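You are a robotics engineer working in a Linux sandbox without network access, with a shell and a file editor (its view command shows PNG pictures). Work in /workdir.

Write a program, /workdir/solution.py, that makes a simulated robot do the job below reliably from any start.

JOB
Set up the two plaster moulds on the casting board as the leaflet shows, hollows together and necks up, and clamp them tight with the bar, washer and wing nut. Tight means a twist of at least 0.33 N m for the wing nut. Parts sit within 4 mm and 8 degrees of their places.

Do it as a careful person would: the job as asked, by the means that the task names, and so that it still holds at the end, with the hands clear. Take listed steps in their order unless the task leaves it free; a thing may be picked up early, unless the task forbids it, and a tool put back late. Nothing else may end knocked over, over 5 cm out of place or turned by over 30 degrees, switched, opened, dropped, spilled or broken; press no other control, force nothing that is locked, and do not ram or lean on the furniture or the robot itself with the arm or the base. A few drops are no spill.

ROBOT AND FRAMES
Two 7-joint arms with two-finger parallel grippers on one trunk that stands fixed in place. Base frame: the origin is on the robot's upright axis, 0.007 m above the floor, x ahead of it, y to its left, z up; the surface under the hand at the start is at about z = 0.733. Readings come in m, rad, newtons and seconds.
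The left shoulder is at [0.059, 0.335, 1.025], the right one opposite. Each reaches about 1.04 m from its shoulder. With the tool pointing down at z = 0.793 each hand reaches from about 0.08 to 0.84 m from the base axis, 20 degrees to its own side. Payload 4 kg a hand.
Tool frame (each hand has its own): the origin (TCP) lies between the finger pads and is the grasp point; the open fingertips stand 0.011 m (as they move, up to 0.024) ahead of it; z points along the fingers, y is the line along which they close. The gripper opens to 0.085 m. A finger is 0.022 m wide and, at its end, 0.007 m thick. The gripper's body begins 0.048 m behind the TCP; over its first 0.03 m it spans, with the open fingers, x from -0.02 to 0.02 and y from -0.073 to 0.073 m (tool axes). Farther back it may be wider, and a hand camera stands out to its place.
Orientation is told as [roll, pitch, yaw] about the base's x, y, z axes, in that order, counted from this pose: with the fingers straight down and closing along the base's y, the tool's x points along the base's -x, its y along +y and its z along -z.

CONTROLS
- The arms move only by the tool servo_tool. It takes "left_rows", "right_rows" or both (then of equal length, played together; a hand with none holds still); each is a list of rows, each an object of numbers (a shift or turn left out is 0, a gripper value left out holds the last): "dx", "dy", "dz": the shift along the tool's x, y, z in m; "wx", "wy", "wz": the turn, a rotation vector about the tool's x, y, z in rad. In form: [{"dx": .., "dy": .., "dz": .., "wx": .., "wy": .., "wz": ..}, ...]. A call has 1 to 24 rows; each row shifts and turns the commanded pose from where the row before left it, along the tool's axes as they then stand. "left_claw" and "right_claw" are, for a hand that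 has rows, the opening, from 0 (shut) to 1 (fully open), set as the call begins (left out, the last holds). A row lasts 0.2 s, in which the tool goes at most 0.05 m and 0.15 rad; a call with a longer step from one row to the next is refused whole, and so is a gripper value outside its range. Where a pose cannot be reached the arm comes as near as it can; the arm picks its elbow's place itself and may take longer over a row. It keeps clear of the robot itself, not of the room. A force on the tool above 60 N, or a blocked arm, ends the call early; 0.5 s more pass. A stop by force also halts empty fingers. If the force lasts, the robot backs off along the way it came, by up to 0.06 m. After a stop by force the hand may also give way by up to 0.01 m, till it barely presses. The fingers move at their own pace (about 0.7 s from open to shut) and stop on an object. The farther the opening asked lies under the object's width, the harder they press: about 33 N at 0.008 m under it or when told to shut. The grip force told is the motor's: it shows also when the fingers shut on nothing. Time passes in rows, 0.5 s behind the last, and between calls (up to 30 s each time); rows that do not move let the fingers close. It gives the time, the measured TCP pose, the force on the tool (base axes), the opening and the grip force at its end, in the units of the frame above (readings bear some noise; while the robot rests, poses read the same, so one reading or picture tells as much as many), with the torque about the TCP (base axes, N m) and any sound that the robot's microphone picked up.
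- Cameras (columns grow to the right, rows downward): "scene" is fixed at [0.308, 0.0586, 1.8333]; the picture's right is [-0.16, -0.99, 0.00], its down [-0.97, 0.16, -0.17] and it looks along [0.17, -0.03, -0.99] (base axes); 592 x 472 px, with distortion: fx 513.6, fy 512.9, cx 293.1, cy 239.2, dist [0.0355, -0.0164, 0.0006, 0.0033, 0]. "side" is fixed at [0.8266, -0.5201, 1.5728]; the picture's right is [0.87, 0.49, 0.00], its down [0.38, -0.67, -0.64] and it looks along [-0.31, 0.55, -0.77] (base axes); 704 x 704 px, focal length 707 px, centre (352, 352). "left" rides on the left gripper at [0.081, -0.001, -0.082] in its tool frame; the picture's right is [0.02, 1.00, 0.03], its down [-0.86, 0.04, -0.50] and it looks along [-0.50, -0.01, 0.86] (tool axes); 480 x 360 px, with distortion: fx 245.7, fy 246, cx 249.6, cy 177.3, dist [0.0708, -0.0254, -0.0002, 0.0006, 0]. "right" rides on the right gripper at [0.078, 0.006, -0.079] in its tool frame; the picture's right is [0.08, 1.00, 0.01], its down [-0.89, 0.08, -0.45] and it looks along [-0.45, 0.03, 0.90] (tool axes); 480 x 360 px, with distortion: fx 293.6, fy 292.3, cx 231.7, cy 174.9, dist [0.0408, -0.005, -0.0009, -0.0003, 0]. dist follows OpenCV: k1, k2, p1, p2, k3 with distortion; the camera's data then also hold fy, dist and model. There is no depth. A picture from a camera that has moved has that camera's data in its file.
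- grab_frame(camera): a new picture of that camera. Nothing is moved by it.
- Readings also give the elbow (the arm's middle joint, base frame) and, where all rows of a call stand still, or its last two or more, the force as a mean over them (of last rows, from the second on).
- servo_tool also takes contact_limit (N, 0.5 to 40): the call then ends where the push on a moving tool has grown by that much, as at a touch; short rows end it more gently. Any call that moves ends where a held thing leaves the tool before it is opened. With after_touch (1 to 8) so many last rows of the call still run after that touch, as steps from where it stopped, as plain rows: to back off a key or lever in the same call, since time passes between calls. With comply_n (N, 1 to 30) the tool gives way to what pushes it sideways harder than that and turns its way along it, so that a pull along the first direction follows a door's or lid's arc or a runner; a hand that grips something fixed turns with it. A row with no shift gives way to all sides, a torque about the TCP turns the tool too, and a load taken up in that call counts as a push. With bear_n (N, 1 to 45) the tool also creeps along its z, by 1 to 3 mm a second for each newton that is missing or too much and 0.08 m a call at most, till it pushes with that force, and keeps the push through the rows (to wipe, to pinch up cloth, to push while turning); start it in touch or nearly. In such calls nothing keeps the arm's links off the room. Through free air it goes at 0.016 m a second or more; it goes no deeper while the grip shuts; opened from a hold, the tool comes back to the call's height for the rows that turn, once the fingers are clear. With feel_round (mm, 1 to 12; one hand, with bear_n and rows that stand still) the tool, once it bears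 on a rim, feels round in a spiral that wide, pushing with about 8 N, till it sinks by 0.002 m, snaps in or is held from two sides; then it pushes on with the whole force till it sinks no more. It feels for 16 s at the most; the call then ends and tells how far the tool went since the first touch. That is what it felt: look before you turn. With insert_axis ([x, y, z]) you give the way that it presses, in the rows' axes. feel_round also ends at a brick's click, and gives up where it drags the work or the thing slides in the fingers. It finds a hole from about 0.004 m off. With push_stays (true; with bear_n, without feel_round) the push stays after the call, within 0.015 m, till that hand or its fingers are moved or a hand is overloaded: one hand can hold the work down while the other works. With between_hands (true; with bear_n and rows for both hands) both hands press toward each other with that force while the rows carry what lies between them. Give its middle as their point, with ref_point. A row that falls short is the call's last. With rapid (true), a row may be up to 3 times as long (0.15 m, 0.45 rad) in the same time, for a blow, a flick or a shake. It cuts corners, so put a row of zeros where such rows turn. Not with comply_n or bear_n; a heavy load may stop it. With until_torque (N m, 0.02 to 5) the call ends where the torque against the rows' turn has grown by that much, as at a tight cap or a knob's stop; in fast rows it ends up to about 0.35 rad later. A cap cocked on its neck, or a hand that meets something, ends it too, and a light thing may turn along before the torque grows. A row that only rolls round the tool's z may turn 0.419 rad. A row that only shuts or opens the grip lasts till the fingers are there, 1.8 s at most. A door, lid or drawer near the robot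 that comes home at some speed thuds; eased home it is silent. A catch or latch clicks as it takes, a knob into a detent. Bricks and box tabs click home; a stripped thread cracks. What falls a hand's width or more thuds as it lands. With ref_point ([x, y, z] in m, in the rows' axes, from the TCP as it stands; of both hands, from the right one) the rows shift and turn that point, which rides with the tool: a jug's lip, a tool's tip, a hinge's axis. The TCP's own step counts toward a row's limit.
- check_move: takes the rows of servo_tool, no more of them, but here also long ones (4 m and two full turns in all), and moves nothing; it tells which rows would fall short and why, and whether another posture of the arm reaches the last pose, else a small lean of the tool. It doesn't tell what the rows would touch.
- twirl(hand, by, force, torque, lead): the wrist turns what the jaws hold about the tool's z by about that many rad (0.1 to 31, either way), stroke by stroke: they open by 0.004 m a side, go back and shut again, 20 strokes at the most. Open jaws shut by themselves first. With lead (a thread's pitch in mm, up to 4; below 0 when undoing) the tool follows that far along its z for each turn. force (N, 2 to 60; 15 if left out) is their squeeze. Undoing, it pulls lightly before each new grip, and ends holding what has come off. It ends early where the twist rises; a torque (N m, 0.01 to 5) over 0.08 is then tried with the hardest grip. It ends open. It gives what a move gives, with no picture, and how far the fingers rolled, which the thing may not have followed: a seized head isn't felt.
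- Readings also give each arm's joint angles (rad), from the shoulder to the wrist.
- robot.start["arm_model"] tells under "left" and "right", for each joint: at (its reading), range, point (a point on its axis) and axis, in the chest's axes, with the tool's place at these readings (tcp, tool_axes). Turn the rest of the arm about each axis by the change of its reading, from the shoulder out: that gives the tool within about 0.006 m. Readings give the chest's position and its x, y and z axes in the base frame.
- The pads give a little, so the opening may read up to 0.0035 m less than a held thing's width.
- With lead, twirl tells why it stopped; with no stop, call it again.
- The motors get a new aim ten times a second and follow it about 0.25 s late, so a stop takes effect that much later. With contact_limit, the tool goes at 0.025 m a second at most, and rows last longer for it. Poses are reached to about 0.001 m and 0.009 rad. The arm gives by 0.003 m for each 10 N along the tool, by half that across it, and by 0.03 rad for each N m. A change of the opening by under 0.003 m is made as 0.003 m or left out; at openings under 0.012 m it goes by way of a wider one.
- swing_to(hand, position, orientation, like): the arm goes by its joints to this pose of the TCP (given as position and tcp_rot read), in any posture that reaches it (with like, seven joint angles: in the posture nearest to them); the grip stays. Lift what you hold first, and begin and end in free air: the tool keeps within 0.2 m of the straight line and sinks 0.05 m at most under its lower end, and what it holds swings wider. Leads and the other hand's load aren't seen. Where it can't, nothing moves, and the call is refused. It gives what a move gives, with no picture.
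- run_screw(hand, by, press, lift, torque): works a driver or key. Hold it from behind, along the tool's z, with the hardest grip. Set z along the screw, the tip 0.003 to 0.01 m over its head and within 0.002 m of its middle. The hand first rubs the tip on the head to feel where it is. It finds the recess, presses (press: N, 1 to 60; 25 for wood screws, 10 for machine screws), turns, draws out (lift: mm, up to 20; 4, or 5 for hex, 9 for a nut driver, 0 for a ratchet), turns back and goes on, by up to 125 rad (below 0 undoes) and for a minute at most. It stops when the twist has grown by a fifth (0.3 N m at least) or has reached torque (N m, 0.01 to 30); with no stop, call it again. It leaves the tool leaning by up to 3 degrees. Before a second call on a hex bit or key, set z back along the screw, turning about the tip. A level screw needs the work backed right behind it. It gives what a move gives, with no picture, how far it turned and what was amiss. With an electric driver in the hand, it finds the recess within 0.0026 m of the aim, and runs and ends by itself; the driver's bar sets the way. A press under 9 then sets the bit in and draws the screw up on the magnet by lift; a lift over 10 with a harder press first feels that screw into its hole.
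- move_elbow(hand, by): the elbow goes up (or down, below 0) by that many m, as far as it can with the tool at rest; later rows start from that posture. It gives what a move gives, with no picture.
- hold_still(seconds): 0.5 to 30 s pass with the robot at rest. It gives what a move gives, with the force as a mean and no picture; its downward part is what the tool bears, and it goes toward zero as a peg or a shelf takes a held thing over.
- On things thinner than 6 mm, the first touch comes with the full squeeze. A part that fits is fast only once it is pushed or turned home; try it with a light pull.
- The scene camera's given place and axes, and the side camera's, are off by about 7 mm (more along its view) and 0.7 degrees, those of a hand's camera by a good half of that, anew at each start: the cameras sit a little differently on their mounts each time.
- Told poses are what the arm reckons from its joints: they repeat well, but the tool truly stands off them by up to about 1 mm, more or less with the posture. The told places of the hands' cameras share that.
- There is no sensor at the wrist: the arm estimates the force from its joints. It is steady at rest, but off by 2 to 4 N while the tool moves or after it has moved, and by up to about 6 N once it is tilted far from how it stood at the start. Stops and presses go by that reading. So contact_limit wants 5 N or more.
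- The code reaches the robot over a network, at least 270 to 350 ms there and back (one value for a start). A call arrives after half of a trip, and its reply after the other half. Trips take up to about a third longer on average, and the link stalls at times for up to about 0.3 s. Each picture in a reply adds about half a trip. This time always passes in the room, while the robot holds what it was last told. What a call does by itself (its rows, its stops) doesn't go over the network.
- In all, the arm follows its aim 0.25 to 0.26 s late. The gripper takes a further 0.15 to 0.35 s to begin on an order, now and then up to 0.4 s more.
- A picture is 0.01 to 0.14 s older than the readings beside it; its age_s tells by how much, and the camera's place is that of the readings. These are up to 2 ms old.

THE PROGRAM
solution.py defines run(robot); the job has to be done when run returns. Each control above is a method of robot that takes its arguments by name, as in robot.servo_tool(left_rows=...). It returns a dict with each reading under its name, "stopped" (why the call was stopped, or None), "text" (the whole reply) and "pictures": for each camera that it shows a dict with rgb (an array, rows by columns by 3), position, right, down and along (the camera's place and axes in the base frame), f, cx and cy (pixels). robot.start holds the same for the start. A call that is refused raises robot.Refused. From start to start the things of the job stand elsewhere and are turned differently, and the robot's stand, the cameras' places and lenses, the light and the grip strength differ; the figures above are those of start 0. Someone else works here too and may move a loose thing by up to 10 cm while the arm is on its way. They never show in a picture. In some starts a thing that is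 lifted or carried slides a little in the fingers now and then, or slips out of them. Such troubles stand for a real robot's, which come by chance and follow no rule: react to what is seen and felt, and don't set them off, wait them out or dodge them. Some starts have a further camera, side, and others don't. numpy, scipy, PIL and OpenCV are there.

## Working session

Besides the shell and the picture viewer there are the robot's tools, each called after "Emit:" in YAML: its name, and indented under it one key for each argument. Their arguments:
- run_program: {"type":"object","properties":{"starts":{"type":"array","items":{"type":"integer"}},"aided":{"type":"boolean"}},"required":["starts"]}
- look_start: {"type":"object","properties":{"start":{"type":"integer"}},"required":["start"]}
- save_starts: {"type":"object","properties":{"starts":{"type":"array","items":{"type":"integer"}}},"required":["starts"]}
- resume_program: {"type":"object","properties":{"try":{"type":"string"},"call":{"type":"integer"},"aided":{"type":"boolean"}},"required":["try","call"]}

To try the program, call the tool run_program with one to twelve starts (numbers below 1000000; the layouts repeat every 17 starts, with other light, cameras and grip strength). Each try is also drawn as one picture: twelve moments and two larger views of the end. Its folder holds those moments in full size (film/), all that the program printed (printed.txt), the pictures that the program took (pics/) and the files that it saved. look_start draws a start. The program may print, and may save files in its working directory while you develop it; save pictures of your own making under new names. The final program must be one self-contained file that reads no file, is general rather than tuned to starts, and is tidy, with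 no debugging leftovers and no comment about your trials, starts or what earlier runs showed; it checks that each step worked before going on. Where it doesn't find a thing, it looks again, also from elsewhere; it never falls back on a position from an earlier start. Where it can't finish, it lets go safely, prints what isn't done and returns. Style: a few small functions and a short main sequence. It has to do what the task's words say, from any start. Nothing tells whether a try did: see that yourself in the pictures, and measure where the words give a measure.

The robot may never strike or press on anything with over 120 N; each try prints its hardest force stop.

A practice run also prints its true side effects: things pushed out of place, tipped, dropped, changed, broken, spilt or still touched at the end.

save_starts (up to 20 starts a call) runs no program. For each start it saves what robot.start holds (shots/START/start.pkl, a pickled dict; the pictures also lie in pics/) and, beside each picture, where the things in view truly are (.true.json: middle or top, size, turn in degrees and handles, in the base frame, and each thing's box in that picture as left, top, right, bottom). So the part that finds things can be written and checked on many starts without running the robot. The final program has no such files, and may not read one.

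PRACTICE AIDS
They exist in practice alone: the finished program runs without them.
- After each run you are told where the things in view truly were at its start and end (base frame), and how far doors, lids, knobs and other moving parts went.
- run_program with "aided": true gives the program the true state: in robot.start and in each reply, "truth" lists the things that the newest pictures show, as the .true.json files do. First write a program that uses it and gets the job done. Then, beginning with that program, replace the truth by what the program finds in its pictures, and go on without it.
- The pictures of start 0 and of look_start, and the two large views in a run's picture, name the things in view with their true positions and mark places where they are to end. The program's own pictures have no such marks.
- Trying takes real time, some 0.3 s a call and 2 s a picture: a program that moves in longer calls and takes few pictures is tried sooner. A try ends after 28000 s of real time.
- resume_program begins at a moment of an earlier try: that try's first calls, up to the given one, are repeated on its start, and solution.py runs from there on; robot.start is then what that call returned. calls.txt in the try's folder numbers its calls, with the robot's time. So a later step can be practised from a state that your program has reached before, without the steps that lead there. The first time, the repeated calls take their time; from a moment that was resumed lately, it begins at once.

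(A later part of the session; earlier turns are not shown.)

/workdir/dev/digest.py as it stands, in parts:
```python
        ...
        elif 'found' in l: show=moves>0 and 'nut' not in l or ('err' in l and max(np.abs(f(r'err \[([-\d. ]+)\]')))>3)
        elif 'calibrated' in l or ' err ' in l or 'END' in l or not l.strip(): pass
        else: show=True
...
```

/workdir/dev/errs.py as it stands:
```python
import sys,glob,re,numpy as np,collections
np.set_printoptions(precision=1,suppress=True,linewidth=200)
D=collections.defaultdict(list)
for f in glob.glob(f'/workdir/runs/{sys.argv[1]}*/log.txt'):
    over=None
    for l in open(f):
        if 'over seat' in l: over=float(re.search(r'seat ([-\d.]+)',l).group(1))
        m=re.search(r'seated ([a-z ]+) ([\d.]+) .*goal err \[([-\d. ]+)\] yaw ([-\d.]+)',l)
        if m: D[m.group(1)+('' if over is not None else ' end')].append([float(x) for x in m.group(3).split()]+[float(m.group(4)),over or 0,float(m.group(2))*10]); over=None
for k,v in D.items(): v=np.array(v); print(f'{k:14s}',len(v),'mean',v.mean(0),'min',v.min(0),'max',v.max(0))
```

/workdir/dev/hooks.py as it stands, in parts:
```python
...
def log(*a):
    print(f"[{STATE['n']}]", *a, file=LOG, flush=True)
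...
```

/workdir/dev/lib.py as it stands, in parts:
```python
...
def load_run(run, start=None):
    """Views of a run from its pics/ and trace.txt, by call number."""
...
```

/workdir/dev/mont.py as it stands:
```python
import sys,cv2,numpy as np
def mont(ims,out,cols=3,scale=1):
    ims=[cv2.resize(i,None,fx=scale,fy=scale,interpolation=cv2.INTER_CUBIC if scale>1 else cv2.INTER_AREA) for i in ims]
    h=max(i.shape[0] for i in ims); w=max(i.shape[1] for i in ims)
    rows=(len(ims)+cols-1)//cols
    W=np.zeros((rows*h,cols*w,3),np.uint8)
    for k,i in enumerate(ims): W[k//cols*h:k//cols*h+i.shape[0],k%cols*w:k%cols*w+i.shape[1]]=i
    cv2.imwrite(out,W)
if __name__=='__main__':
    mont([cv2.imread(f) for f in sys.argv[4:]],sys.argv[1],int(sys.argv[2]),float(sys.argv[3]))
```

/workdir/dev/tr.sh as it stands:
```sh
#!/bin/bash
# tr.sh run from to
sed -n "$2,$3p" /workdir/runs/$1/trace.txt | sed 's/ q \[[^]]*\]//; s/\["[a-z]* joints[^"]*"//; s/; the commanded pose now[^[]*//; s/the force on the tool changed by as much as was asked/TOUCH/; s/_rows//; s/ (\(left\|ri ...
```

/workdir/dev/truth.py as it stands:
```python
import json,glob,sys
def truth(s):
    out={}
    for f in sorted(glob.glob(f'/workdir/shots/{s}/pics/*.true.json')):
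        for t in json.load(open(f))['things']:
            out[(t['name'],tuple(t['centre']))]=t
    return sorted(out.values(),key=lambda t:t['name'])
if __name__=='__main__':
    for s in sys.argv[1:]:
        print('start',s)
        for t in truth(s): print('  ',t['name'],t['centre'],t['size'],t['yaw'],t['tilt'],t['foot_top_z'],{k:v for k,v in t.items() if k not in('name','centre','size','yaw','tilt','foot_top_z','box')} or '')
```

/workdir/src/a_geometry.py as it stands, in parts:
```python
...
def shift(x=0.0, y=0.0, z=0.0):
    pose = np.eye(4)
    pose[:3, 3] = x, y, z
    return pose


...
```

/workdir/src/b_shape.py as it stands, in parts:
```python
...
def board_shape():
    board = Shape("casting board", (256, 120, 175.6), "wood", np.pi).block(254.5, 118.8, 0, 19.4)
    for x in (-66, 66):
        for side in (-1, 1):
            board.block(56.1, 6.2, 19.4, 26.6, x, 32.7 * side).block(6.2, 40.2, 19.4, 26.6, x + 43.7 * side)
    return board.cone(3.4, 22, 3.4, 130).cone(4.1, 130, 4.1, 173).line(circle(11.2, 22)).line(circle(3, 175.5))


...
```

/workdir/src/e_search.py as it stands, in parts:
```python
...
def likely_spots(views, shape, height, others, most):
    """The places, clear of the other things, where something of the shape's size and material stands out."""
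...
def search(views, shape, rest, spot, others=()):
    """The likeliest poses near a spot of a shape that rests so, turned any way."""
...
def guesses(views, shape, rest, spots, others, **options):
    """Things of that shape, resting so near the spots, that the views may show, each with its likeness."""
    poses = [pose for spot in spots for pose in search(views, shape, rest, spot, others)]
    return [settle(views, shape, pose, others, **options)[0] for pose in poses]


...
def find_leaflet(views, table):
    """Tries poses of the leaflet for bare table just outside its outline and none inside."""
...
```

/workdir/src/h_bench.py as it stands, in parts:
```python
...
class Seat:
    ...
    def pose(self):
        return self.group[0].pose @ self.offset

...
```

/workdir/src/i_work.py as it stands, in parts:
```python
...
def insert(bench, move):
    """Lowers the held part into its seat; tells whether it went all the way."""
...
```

```bash
cd /workdir; cat runs/019_start16/log.txt | cut -c1-200; dev/tr.sh 019_start16 1 71 170 | grep -v "look {" | cut -c1-200
```

```text
[33] calibrated [545.5  90.5 730.9] 1.0382818767735158 0.4269523838035328
[71] END cpu 10
1 servo {right: (2, [0.0, 0.0, -47.7, 0.0, 0.0, 0.0])} -> t2 [ 457.4  -43.  1046.9] F [1.6, 1.2, -2.7] T [-0.13, 0.17, -0.03] o 0.0851 g 0.0  ]
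2 swing {hand: right} -> t12 [ 300.1 -580.2 1047.2] F [2.5, 2.8, 0.4] T [-0.22, 0.32, 0.06] o 0.0851 g 0.1  []
3 servo {left: (2, [0.0, 0.0, -34.8, 0.0, 0.0, 0.0])} -> t13 [ 494.   426.5 1047.7] F [-0.5, 0.3, 0.8] T [-0.11, -0.11, -0.03] o 0.0851 g 0.1  ]
4 swing {hand: left} -> t18 [ 380.1  520.1 1050.5] F [0.2, -0.8, -0.2] T [-0.09, -0.07, 0.01] o 0.0851 g 0.0  []
6 swing {hand: left} -> t23 [ 399.8  150.  1050. ] F [-0.5, -0.1, 0.4] T [0.03, 0.0, 0.11] o 0.0851 g 0.2  []
8 swing {hand: left} -> t26 [ 580.   220.4 1049.3] F [-0.8, -0.8, 0.5] T [-0.07, -0.18, 0.07] o 0.0851 g 0.1  []
10 swing {hand: left} -> t29 [ 599.5  520.3 1050.1] F [-1.1, -0.9, 0.1] T [0.08, -0.1, 0.03] o 0.0851 g 0.1  []
12 swing {hand: left} -> t33 [ 299.2  579.7 1046.6] F [-0.8, -1.0, 1.6] T [0.06, -0.13, 0.11] o 0.0851 g 0.1  []
13 swing {hand: right} -> t35 [ 380.6 -519.8 1049.9] F [0.8, 1.8, -2.0] T [-0.33, 0.06, 0.04] o 0.0851 g 0.0  []
15 swing {hand: right} -> t40 [ 399.9 -149.7 1049.9] F [-0.3, 0.3, -0.1] T [0.06, -0.13, 0.01] o 0.0851 g 0.0  []
17 swing {hand: right} -> t43 [ 580.1 -220.  1049.5] F [0.4, 0.3, -0.9] T [-0.16, 0.0, 0.08] o 0.0851 g 0.0  []
19 swing {hand: right} -> t46 [ 599.6 -520.  1049.8] F [0.6, 1.7, -2.0] T [-0.09, 0.37, 0.05] o 0.0851 g 0.1  []
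21 swing {hand: right} -> t59 [546.7  91.8 995. ] F [-0.6, -0.1, -2.2] T [0.11, -0.13, -0.01] o 0.0851 g 0.1  []
23 swing {hand: right} -> t67 [546.9  92.4 971.6] F [1.4, 1.4, -1.3] T [-0.08, 0.23, 0.11] o 0.0851 g 0.1  []
25 swing {hand: right} -> t75 [547.1  91.6 971. ] F [1.1, 1.4, 0.4] T [-0.09, 0.21, 0.13] o 0.0851 g 0.0  []
27 swing {hand: right} -> t80 [ 299.9 -580.3 1041.5] F [1.4, -0.3, -0.5] T [0.34, 0.21, 0.08] o 0.0851 g 0.2  []
28 swing {hand: left} -> t90 [546.7  91.6 970.5] F [-0.2, 0.1, 0.0] T [-0.12, 0.07, 0.02] o 0.0851 g 0.1  []
30 swing {hand: left} -> t98 [546.5  92.6 970.9] F [-0.4, -0.1, 1.0] T [-0.08, -0.02, -0.08] o 0.0851 g 0.0  []
32 swing {hand: left} -> t106 [546.4  92.1 970.8] F [0.4, 0.7, -0.2] T [-0.13, 0.22, 0.01] o 0.0851 g 0.0  []
34 servo {left: (2, [5.9, -0.1, -29.4, 0.0, 0.0, -0.0])} -> t109 [ 546.4   91.9 1001.6] F [-0.6, -0.2, -0.4] T [0.01, -0.11, -0.09] o 0.0851 g 0.1  ]
35 servo {left: (2, [8.7, -0.2, -43.0, 0.1, 0.5, -0.5])} -> t110 [ 545.5   92.1 1045.8] F [0.2, 0.1, -0.9] T [-0.09, 0.06, -0.11] o 0.0851 g 0.2  ]
36 swing {hand: left} -> t116 [ 336.4  564.4 1045.9] F [-0.1, -0.5, -0.3] T [0.09, 0.07, 0.0] o 0.0851 g 0.1  []
38 swing {hand: left} -> t121 [ 398.6  227.9 1046.3] F [-1.0, -0.1, 0.9] T [-0.11, -0.08, -0.11] o 0.0851 g 0.1  []
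40 swing {hand: left} -> t125 [ 588.7  184.4 1045.4] F [-0.8, -0.4, 1.0] T [-0.09, -0.1, 0.0] o 0.0851 g 0.1  []
42 swing {hand: left} -> t128 [ 586.2  598.3 1045.8] F [0.3, -0.6, 1.1] T [-0.09, 0.07, 0.07] o 0.0851 g 0.1  []
44 swing {hand: right} -> t133 [ 329.5 -453.5 1046.1] F [0.9, 0.7, -1.4] T [0.06, 0.09, 0.06] o 0.0851 g 0.0  []
46 swing {hand: right} -> t137 [ 444.8 -238.3 1045.9] F [1.3, -1.4, 0.2] T [0.24, 0.17, 0.06] o 0.0851 g 0.1  []
48 swing {hand: right} -> t140 [ 573.9 -160.5 1045.2] F [-0.6, -0.1, -0.8] T [-0.03, -0.23, 0.09] o 0.0851 g 0.1  []
50 swing {hand: right} -> t147 [ 588.5 -580.6 1046.1] F [1.6, 3.0, 0.0] T [-0.27, 0.2, 0.04] o 0.0851 g 0.0  []
52 swing {hand: left} -> t153 [ 355.8  554.1 1046.4] F [-0.7, 0.8, 0.2] T [-0.19, -0.15, 0.13] o 0.0851 g 0.1  []
54 swing {hand: left} -> t169 [ 384.    71.  1046.4] F [-0.4, 0.9, 0.1] T [-0.26, 0.0, -0.06] o 0.0851 g 0.0  []
56 swing {hand: left} -> t184 [ 572.7  311.4 1046.2] F [0.1, -0.2, 0.2] T [0.0, 0.04, -0.02] o 0.0851 g 0.1  []
58 swing {hand: left} -> t187 [ 614.5  619.9 1045.3] F [0.2, -0.3, -0.3] T [-0.01, 0.06, 0.06] o 0.0851 g 0.2  []
60 swing {hand: right} -> t191 [ 410.8 -520.5 1046.5] F [3.3, 0.3, -0.4] T [0.11, 0.28, 0.06] o 0.0851 g 0.1  []
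62 swing {hand: right} -> t195 [ 389.4 -102.9 1045.9] F [1.2, 0.3, 0.1] T [0.13, -0.02, 0.05] o 0.0851 g 0.0  []
64 swing {hand: right} -> t198 [ 534.3 -174.3 1046. ] F [-1.6, 1.0, -0.7] T [-0.07, -0.14, 0.15] o 0.0851 g 0.0  []
66 swing {hand: right} -> t201 [ 541.7 -447.4 1046.2] F [2.3, 1.8, -1.6] T [-0.03, 0.45, 0.09] o 0.0851 g 0.0  []
68 servo {left: (1, [0.0, 0.0, 0.0, 0.0, 0.0, 0.0]), left_claw: 1.0} -> t206 [ 614.3  619.  1046.3] F [-0.4, -0.6, -0.1] T [0.05, 0.03, 0.06] o 0.0851 g 0.2  ]
69 swing {hand: left} -> t210 [ 299.6  580.1 1043.2] F [-0.3, -1.1, 0.8] T [0.08, -0.01, 0.16] o 0.0851 g 0.0  []
70 servo {right: (1, [0.0, 0.0, 0.0, 0.0, 0.0, 0.0]), right_claw: 1.0} -> t211 [ 541.7 -447.3 1046.2] F [0.7, 0.8, -1.0] T [0.03, 0.17, 0.1] o 0.0851 g 0.0  ]
71 swing {hand: right} -> t214 [ 299.6 -579.8 1043.6] F [1.6, 0.6, -1.3] T [0.25, 0.28, 0.08] o 0.0851 g 0.1  []
```

View /workdir/runs/019_start16/film.png

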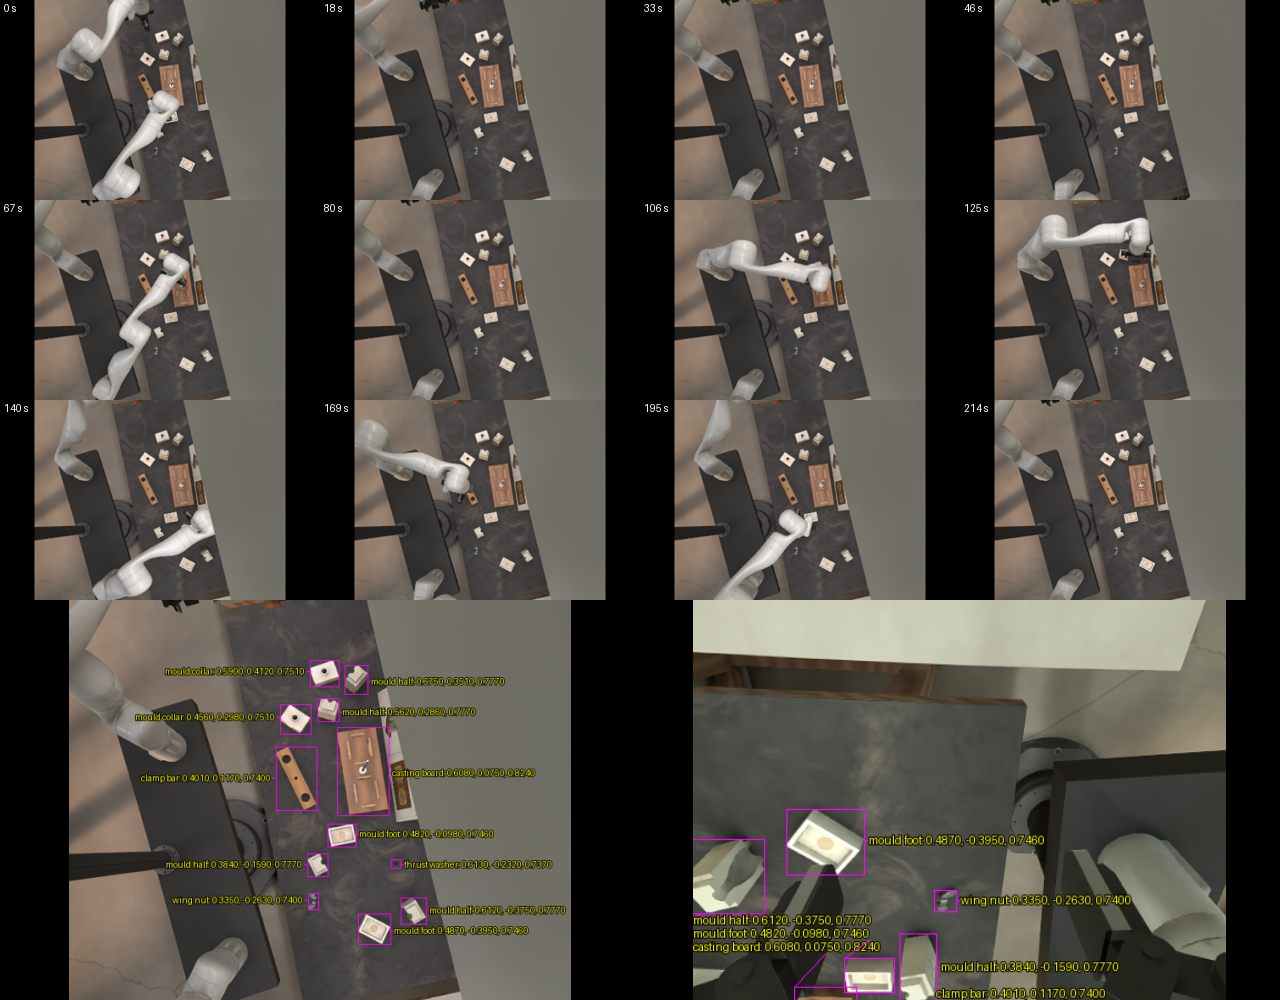

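```bash
cd /workdir && export OMP_NUM_THREADS=1 OPENBLAS_NUM_THREADS=1; cat > /tmp/t.py <<'E'
import sys; sys.path.insert(0,'/workdir/dev')
from lib import *
V,arms=load_run('/workdir/runs/019_start16'); ims=[]
for a,b in ((1,20),(34,51),(52,67)):
    views=[v for k,v in V.items() if a<=k<=b]; sh=board_shape()
    spots=likely_spots(views,sh,0.755,(),5)
    G=[t for h in (0.723,0.747) for t in guesses(views,sh,shift(z=h),spots,(),rise=.02,reaches=(8,6,4,3))]
    print(len(views),spots[:3,:2],[(t.pose[:3,3].round(3),round(t.score,2)) for t in G])
    L=find_leaflet(views,0.731); print('leaflet',L and L.pose[:3,3])
    if a>1: ims+=[cv2.resize(v.rgb[:,:,::-1],None,fx=.6,fy=.6) for v in views]
cv2.imwrite('/tmp/m.jpg',np.vstack([np.hstack(ims[i:i+4]) for i in range(0,16,4)]))
E
python3 /tmp/t.py; python3 dev/digest.py 019 0 | cut -c1-200; for r in runs/019_*; do echo $r; grep -v "probe\|inspected" $r/log.txt > /tmp/l.txt; done
```

```text
8 [[0.54 0.08]] [(array([0.55, 0.09, 0.73]), np.float64(0.71)), (array([0.55, 0.09, 0.73]), np.float64(0.69))]
leaflet [0.69 0.1  0.73]
8 [[0.61 0.04]
 [0.77 0.7 ]
 [0.17 0.37]] [(array([0.61, 0.08, 0.73]), np.float64(0.71)), (array([0.23, 0.36, 0.73]), np.float64(0.13)), (array([0.6 , 0.07, 0.74]), np.float64(0.58))]
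leaflet None
8 [[0.62 0.05]
 [0.64 0.7 ]
 [0.39 0.13]] [(array([0.6 , 0.07, 0.73]), np.float64(0.73)), (array([0.38, 0.1 , 0.73]), np.float64(0.16)), (array([0.38, 0.1 , 0.72]), np.float64(0.15)), (array([0.6 , 0.08, 0.74]), np.float64(0.62)), (array([0.4 , 0.1 , 0.74]), np.float64(0.15)), (array([0.31, 0.17, 0.74]), np.float64(0.14)), (array([0.41, 0.1 , 0.74]), np.float64(0.12))]
leaflet None
019_start8 moves 12 [483] END cpu 45 strokes 13 [0.08, -0.16, 0.76] sounds [] short 0
  ... 33 more
019_start9 moves 14 [523] END cpu 52 strokes 14 [0.02, 0.59, 0.78] sounds [] short 0
  ... 35 more
019_start11 moves 16 [543] END cpu 49 strokes 16 [0.06, 0.43, 0.81] sounds [] short 0
  ... 38 more
019_start12 moves 16 [591] END cpu 71 strokes 15 [0.02, 0.0, 0.81] sounds [('113', "heard: thud', 'stopped (left hand): the held "), ('321', "heard: thud', 'stopped (left hand): the held "), ('394', "
  ... 53 more
019_start13 moves 13 [511] END cpu 49 strokes 14 [0.1, 0.09, 0.85] sounds [] short 0
  ... 34 more
019_start14 moves 13 [508] END cpu 52 strokes 11 [0.04, 0.02, 0.61] sounds [] short 0
  ... 34 more
019_start15 moves 12 [480] END cpu 47 strokes 12 [0.03, 0.0, 0.87] sounds [] short 0
  ... 38 more
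019_start16 moves 0 [71] END cpu 10 strokes 0 [] sounds [] short 0
runs/019_start11
runs/019_start12
runs/019_start13
runs/019_start14
runs/019_start15
runs/019_start16
runs/019_start8
runs/019_start9
```

View /tmp/m.jpg

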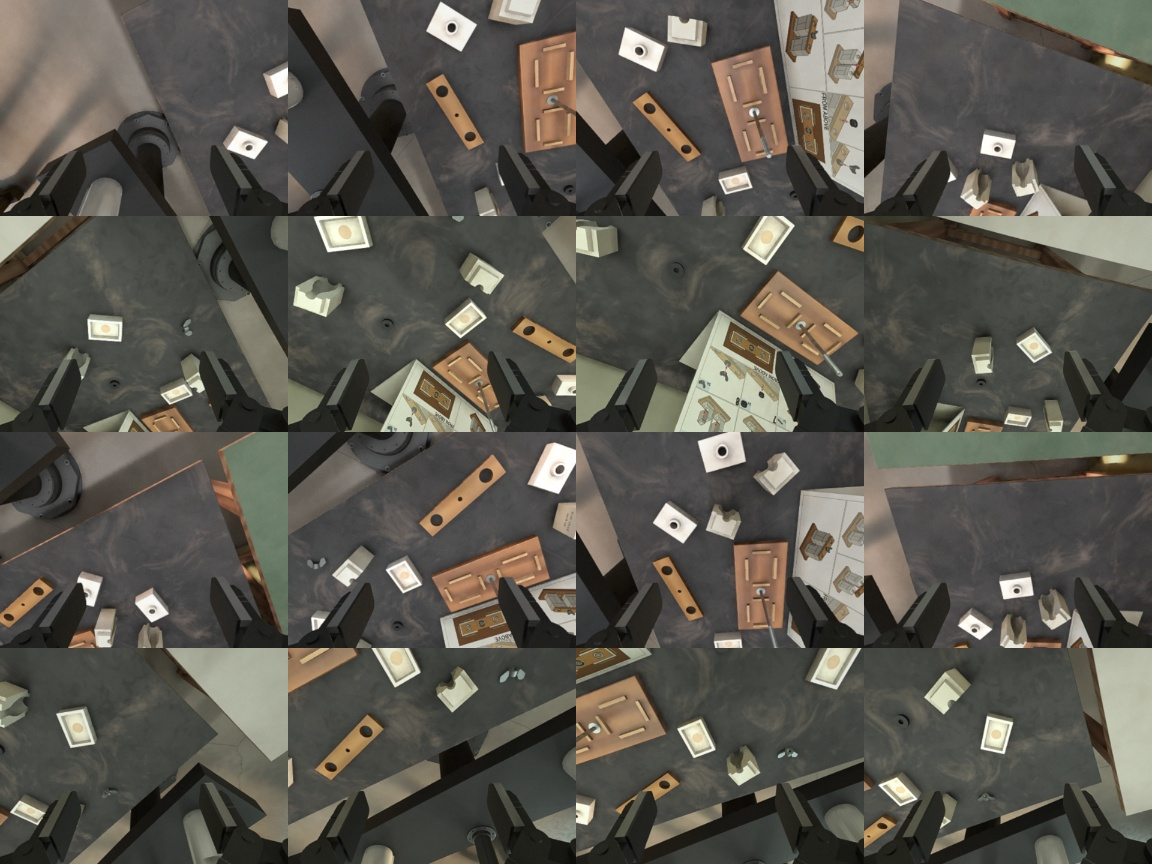

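```bash
cd /workdir && sed -i "s/elif 'calibrated' in l or/elif 'probe' in l or 'inspected' in l or 'calibrated' in l or/" dev/digest.py && python3 dev/digest.py 019 30 | cut -c1-150 | grep -v start16; python3 dev/errs.py 019; python3 - <<'E'
import glob,re,collections,numpy as np
D=collections.defaultdict(list)
for f in glob.glob('/workdir/runs/019*/log.txt'):
    for l in open(f):
        if 'inspected' in l: m=re.search(r'inspected ([a-z ]+) ([\d.]+) \[([-\d. ]+)\]',l)
        if 'probe board' in l: D['board'].append(float(l.split()[-1]))
        elif 'probe' in l: D[m.group(1)+' '+' '.join(l.split()[2:])].append(float(m.group(2)))
        if 'track' in l: D['track'].append(float(l.split()[2]))
for k,v in sorted(D.items()): print(k,len(v),np.percentile(v,[0,10,50,90,100]).round(2))
E
```

```text
019_start8 moves 12 [483] END cpu 45 strokes 13 [0.08, -0.16, 0.76] sounds [] short 0
  [479]    seated wing nut 0.36 [   0.8   -0.2   -0.    -3.2    8.8 -171.2] goal err [-3.  -0.1 -0.2] yaw 2.8 tilt 0.0/0
019_start9 moves 14 [523] END cpu 52 strokes 14 [0.02, 0.59, 0.78] sounds [] short 0
  [314]    review washer 0.05 (0.00 0.05) moved 16.9 err [26.6 96.6  0.1] yaw 0.0 tilt 0.0/0
  [314]   found washer [280.   52.5 748.8] 0.77 err [ 0.  -0.5 -0.2] yaw 0.0 tilt 0.0/0
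  not picked: [307] MOVE washer right seat cost 0.00 from [296.3 136.5 770.1] to [481.4  19.8 922.8] tilts [0. 0.] w 28 gap 9 cpu 43
019_start11 moves 16 [543] END cpu 49 strokes 16 [0.06, 0.43, 0.81] sounds [] short 0
  [203]    held mould half share 0.39 [ 0.2 -0.2  0.2 -0.1 -0.3 -0.4]
  not picked: [266] MOVE clamp bar left seat cost 0.00 from [332.1 -63.7 767.6] to [477.1 -17.6 908.1] tilts [0. 0.] w 43 gap 9 cpu 39
  [278]    review clamp bar 0.49 (0.00 0.11) moved 76.6 err [ 0.6 -7.2 -0.4] yaw -6.5 tilt 0.0/0
  not picked: [274] MOVE clamp bar left seat cost 0.00 from [332.7 -63.2 768.1] to [477.1 -17.6 908.1] tilts [0. 0.] w 43 gap 9 cpu 40
  [280]    review clamp bar 0.98 (0.52 0.16) moved 19.2 err [ 0.   1.  -0.2] yaw -0.2 tilt 0.0/0
  not picked: [278] MOVE clamp bar left seat cost 0.00 from [346.6  -0.2 768.1] to [477.1 -17.6 908.1] tilts [0. 0.] w 43 gap 9 cpu 40
019_start12 moves 16 [591] END cpu 71 strokes 15 [0.02, 0.0, 0.81] sounds [('113', "heard: thud', 'stopped (left hand): the held "), ('321', "heard: t
  [43]    held mould foot share 0.84 [ 1.3 -0.   6.   0.8 -8.6 -0.9]
  [46]    held mould foot share 0.87 [-0.2 -0.2  3.6  0.3 -5.7 -0.8]
  [84]    track 0.65 err [0.4 2.9 0.5] yaw -0.4 tilt 0.0/0
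  [86]    over seat 6.4 stopped in row 6 (
  [87]    over seat 6.4 None
  [94]    track 0.65 err [0.3 2.  0.5] yaw -0.4 tilt 0.0/0
  [99]    seated mould foot 0.84 [-2.4 -0.8 -0.1 -1.7  0.7 -0.6] goal err [-0.5  2.3  0.4] yaw 0.6 tilt 0.0/0
  [113] DROPPED
  [131]   found mould half [518.9 365.2 790.9] 0.72 err [-1.1 -1.8 -0.1] yaw 0.7 tilt 0.0/180
  not picked: [99] MOVE mould half left seat cost 0.00 from [532.7 298.4 822.9] to [575.9  19.8 859.6] tilts [0. 0.] w 55 gap 9 cpu 29
  [144]    track 0.52 err [0.1 4.3 0.4] yaw -0.4 tilt 0.0/0
  [255]    review mould collar 0.00 (0.00 0.05) moved 2.9 err [-60.7  24.1  -0.7] yaw 1.2 tilt 0.0/0
  [274]   found mould collar [587.8 457.1 765.6] 0.81 err [ 0.8 -0.9 -0.4] yaw 0.6 tilt 0.0/0
  not picked: [247] MOVE mould collar left seat cost 0.00 from [528.4 482.1 771.3] to [577.3  -5.  886.2] tilts [0. 0.] w 55 gap 9 cpu 49
  [321] DROPPED
  [324]   found mould collar [557.7 299.2 765.8] 0.86 err [-0.3 -1.8 -0.2] yaw -0.1 tilt 0.0/0
  not picked: [310] MOVE mould collar left seat cost 0.00 from [587.8 457.1 771.8] to [575.8 128.5 886.2] tilts [0. 0.] w 55 gap 9 cpu 59
  [394] DROPPED
  [397]   found washer [409.5 134.7 752.6] 0.72 err [ 1.5 -0.3  0.6] yaw -0.0 tilt 0.0/0
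  not picked: [381] MOVE washer left seat cost 0.00 from [371.3 168.2 773.5] to [576.1  61.1 928.3] tilts [0. 0.] w 28 gap 9 cpu 64
  [449]    held wing nut share 0.69 [ -1.    0.    2.7   0.1 -18.9  -0.1]
019_start13 moves 13 [511] END cpu 49 strokes 14 [0.1, 0.09, 0.85] sounds [] short 0
  [166]    held mould half share 0.39 [ 0.5 -0.3 -0.3 -0.3 -2.7 -1.5]
  [257]    held mould collar share 0.76 [  0.1  -0.2   3.5  -0.6 -27.8   1.6]
019_start14 moves 13 [508] END cpu 52 strokes 11 [0.04, 0.02, 0.61] sounds [] short 0
  [171]    seated mould half 0.61 [  3.4  -2.   -0.2 -24.1 -33.4  10.3] goal err [-0.1  0.5  0.5] yaw -0.0 tilt 0.0/0
  [331] REFUSED swing_to it found no way there; nothing moved
019_start15 moves 12 [480] END cpu 47 strokes 12 [0.03, 0.0, 0.87] sounds [] short 0
  [141]    track 0.92 err [ 0.4 -2.3 -0.4] yaw -0.3 tilt 0.0/0
  [144]    track 0.88 err [ 0.4 -2.1 -0.4] yaw -0.2 tilt 0.0/0
  [166]    held mould half share 0.41 [-0.2 -0.4 -1.2 -1.4 -3.5 -1.7]
  [203]    held mould half share 0.37 [ 0.3 -0.3 -0.2 -1.2 -2.  -1.4]
  [259]    track 0.68 err [ 0.8 -2.2 -0.4] yaw 0.0 tilt 0.0/0
  [262]    track 0.67 err [ 0.8 -2.1 -0.4] yaw -0.0 tilt 0.0/0
mould foot     14 mean [-0.1  0.2 -0.5 -0.1  0.   8.6] min [-1.  -0.7 -1.2 -0.8 -0.7  7. ] max [0.8 2.3 0.4 0.6 0.9 9.3]
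mould half     28 mean [-0.1  0.1 -0.2 -0.1 -0.2  6.8] min [-1.  -2.2 -0.8 -1.2 -1.   5.6] max [0.5 1.6 0.5 0.5 0.5 7.7]
mould collar   14 mean [-0.2 -0.   0.   0.  -0.3  7.6] min [-1.1 -1.8 -0.7 -0.4 -1.4  6.8] max [0.8 0.9 0.8 0.5 0.5 8.2]
clamp bar      7 mean [-0.1  0.8 -0.1 -0.1 -0.2  8.2] min [-0.8  0.1 -0.5 -0.8 -0.6  7.3] max [0.4 1.9 0.4 0.5 0.2 8.7]
washer         7 mean [ 0.2 -0.1 -0.1  0.  -0.9  8.6] min [-0.7 -1.4 -0.6 -0.  -1.5  7.7] max [ 1.5  1.   0.6 -0.  -0.3  8.9]
wing nut       7 mean [ 0.2 -0.2 -1.2  0.1  0.4  7.3] min [-0.5 -1.9 -2.7 -0.5 -0.8  6.9] max [1.1 1.1 0.3 0.7 1.5 7.6]
wing nut end   7 mean [-1.2 -0.1  0.5  0.1  0.   5.9] min [-3.6 -1.4 -0.2 -4.1  0.   3.6] max [0.3 0.6 1.3 4.6 0.  7.2]
board 42 [0.61 0.62 0.72 0.77 0.77]
clamp bar present True 14 [0.61 0.63 0.72 0.81 0.82]
mould collar absent False 7 [0.2  0.2  0.23 0.25 0.27]
mould collar present True 35 [0.47 0.52 0.65 0.7  0.74]
mould foot absent False 7 [0.2  0.21 0.22 0.26 0.28]
mould foot present True 28 [0.55 0.63 0.77 0.84 0.87]
mould half absent False 10 [0.14 0.17 0.18 0.28 0.28]
mould half absent True 4 [0.32 0.33 0.34 0.35 0.35]
mould half present False 2 [0.43 0.44 0.49 0.54 0.55]
mould half present True 54 [0.43 0.47 0.61 0.69 0.74]
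track 156 [0.48 0.57 0.73 0.82 0.92]
washer absent False 7 [0.11 0.12 0.14 0.15 0.15]
washer present True 7 [0.64 0.67 0.75 0.86 0.88]
wing nut absent False 7 [0.14 0.15 0.16 0.17 0.17]
```

```bash
cd /workdir && dev/tr.sh 019_start12 110 115 420; dev/tr.sh 019_start12 318 323 300; dev/tr.sh 019_start12 391 395 300; grep "/180" runs/019_start12/log.txt | cut -c1-150 | head -20; ls runs/019_start12/o1[3-5]*
```

```text
110 servo {left: (1, [0.0, 0.0, 0.0, 0.0, 0.0, 0.0]), left_claw: 0.50} -> t344 [532.8 298.  822.4] F [-1.0, -0.3, 0.5] T [0.23, -0.04, 0.01] o 0.0548 g 34.9  ]
111 servo {left: (3, [-0.1, -0.1, -30.0, -0.0, 0.0, -0.0])} -> t346 [533.  297.8 852.5] F [-1.7, -0.6, -3.2] T [0.08, -0.26, -0.11] o 0.0548 g 34.5  ]
112 servo {left: (6, [-0.6, -0.2, -179.5, -0.0, 0.0, -0.0])} -> t348 [ 532.9  297.7 1031.5] F [-1.4, -0.7, -3.8] T [0.13, -0.22, 0.06] o 0.0548 g 35.0  ]
113 swing {hand: left} -> t350 [ 543.9  200.2 1033.6] F [-2.1, -3.2, -0.9] T [0.42, -0.23, -0.01] o 0.0428 g 0.0 stopped: the held thing left the tool; the commanded pose is now the measured one [heard: thud, stopped (left hand): the held thing left the tool; the commanded pose is now the measured one]
114 swing {hand: left} -> t352 [ 543.8  200.3 1033.7] F [-1.8, -0.3, -0.1] T [0.1, -0.31, 0.18] o 0.0428 g 0.1  []
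115 servo {left: (1, [0.0, 0.0, 0.0, 0.0, 0.0, 0.0]), left_claw: 1.0} -> t353 [ 543.7  200.1 1033.7] F [-1.7, -0.3, -0.1] T [0.09, -0.31, 0.17] o 0.0853 g 0.1  ]
318 servo {left: (1, [0.0, 0.0, 0.0, 0.0, 0.0, 0.0]), left_claw: 0.50} -> t958 [587.8 457.4 771.5] F [-2.2, -1.3, -0.1] T [0.25, -0.39, 0.12] o 0.0548 g 35.1  ]
319 servo {left: (3, [-0.1, -0.1, -30.0, -0.0, -0.0, -0.0])} -> t960 [586.8 457.2 801.8] F [-2.0, -0.9, -1.7] T [0.16, -0.25, -0.09] o 0.0548 g 34.7  ]
320 servo {left: (6, [-0.2, -1.0, -179.4, 0.5, -0.0, -0.0])} -> t962 [587.8 458.1 980.6] F [-1.3, 0.4, -2.0] T [0.03, -0.24, 0.09] o 0.0548 g 35.1  ]
321 swing {hand: left} -> t964 [574.1 282.2 982.3] F [-2.8, -5.9, -0.6] T [0.65, -0.46, 0.11] o 0.0432 g 0.1 stopped: the held thing left the tool; the commanded pose is now the measured one [heard: thud, stopped (left hand): the held thing left the tool; the commanded pose is now the measured one]
322 swing {hand: left} -> t965 [573.9 282.2 982.5] F [-1.4, -0.2, -0.5] T [0.1, -0.45, -0.06] o 0.0432 g 0.1  []
323 servo {left: (1, [0.0, 0.0, 0.0, 0.0, 0.0, 0.0]), left_claw: 1.0} -> t966 [573.9 282.3 982.6] F [-1.4, -0.1, -0.6] T [0.08, -0.44, -0.05] o 0.0853 g 0.1  ]
391 servo {left: (1, [0.0, 0.0, 0.0, 0.0, 0.0, 0.0]), left_claw: 0.18} -> t1136 [371.3 168.8 771.7] F [-1.4, -0.1, -1.6] T [0.18, -0.32, 0.06] o 0.0284 g 35.4  ]
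392 servo {left: (3, [0.0, -0.1, -30.0, -0.0, -0.0, 0.0])} -> t1137 [371.4 168.8 802.5] F [-1.8, -0.3, -0.7] T [0.07, -0.3, -0.06] o 0.0284 g 35.1  ]
393 servo {left: (7, [-0.1, -0.4, -180.4, 0.0, 1.0, -0.0])} -> t1140 [371.  168.8 982.9] F [-1.0, -0.6, -0.7] T [0.12, -0.28, 0.17] o 0.0272 g 35.3  ]
394 swing {hand: left} -> t1143 [420.  142.7 987.8] F [-1.2, -0.2, 0.1] T [0.2, -0.3, 0.09] o 0.0159 g 0.0 stopped: the held thing left the tool; the commanded pose is now the measured one [heard: thud, stopped (left hand): the held thing left the tool; the commanded pose is now the measured one]
395 swing {hand: left} -> t1144 [419.9 142.8 987.8] F [-1.1, -0.4, 0.0] T [0.24, -0.31, 0.11] o 0.0159 g 0.0  []
[131]   found mould half [518.9 365.2 790.9] 0.72 err [-1.1 -1.8 -0.1] yaw 0.7 tilt 0.0/180
[170]    review mould half 0.73 (0.73 0.83) moved 1.6 err [-0.1 -0.7 -0.1] yaw 0.4 tilt 0.0/180
[172]    review mould half 0.67 (0.51 0.77) moved 0.4 err [-0.3 -0.5 -0.3] yaw 0.5 tilt 0.0/180
[174]    review mould half 0.61 (0.09 0.71) moved 0.6 err [-0.7 -0.3 -0.6] yaw 0.5 tilt 0.0/180
[180]        err [-0.3 -1.6 -0.7] yaw 0.5 tilt 0.2/180
[183]        err [-0.2 -1.2 -0.5] yaw 0.5 tilt 0.0/180
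[188]    seated mould half 0.67 [-0.1 -0.2 -0.2 -0.2  0.1  6.9] goal err [-0.4 -1.   0.2] yaw -0.4 tilt 0.0/180
[227]    inspected mould half 0.46 [ 0.9 -0.9  0.  -1.4  0.1  4.5] goal err [-0.4 -1.   0.2] yaw -0.4 tilt 0.0/180
[227]    inspected mould half 0.28 [ -1.2  -2.6  -0.2 -47.9   8.8   3.3] goal err [  0.  -39.9   0.2] yaw 179.6 tilt 0.0/180
[310]    inspected mould half 0.53 [ 0.8 -0.3  0.2  5.2  5.4  0.4] goal err [-0.4 -1.1  0.2] yaw -0.4 tilt 0.0/180
runs/019_start12/o131_seated.jpg
runs/019_start12/o134_review.jpg
runs/019_start12/o136_review.jpg
runs/019_start12/o138_review.jpg
runs/019_start12/o144_held.jpg
runs/019_start12/o144_track.jpg
runs/019_start12/o147_held.jpg
runs/019_start12/o147_track.jpg
runs/019_start12/o152_seated.jpg
```

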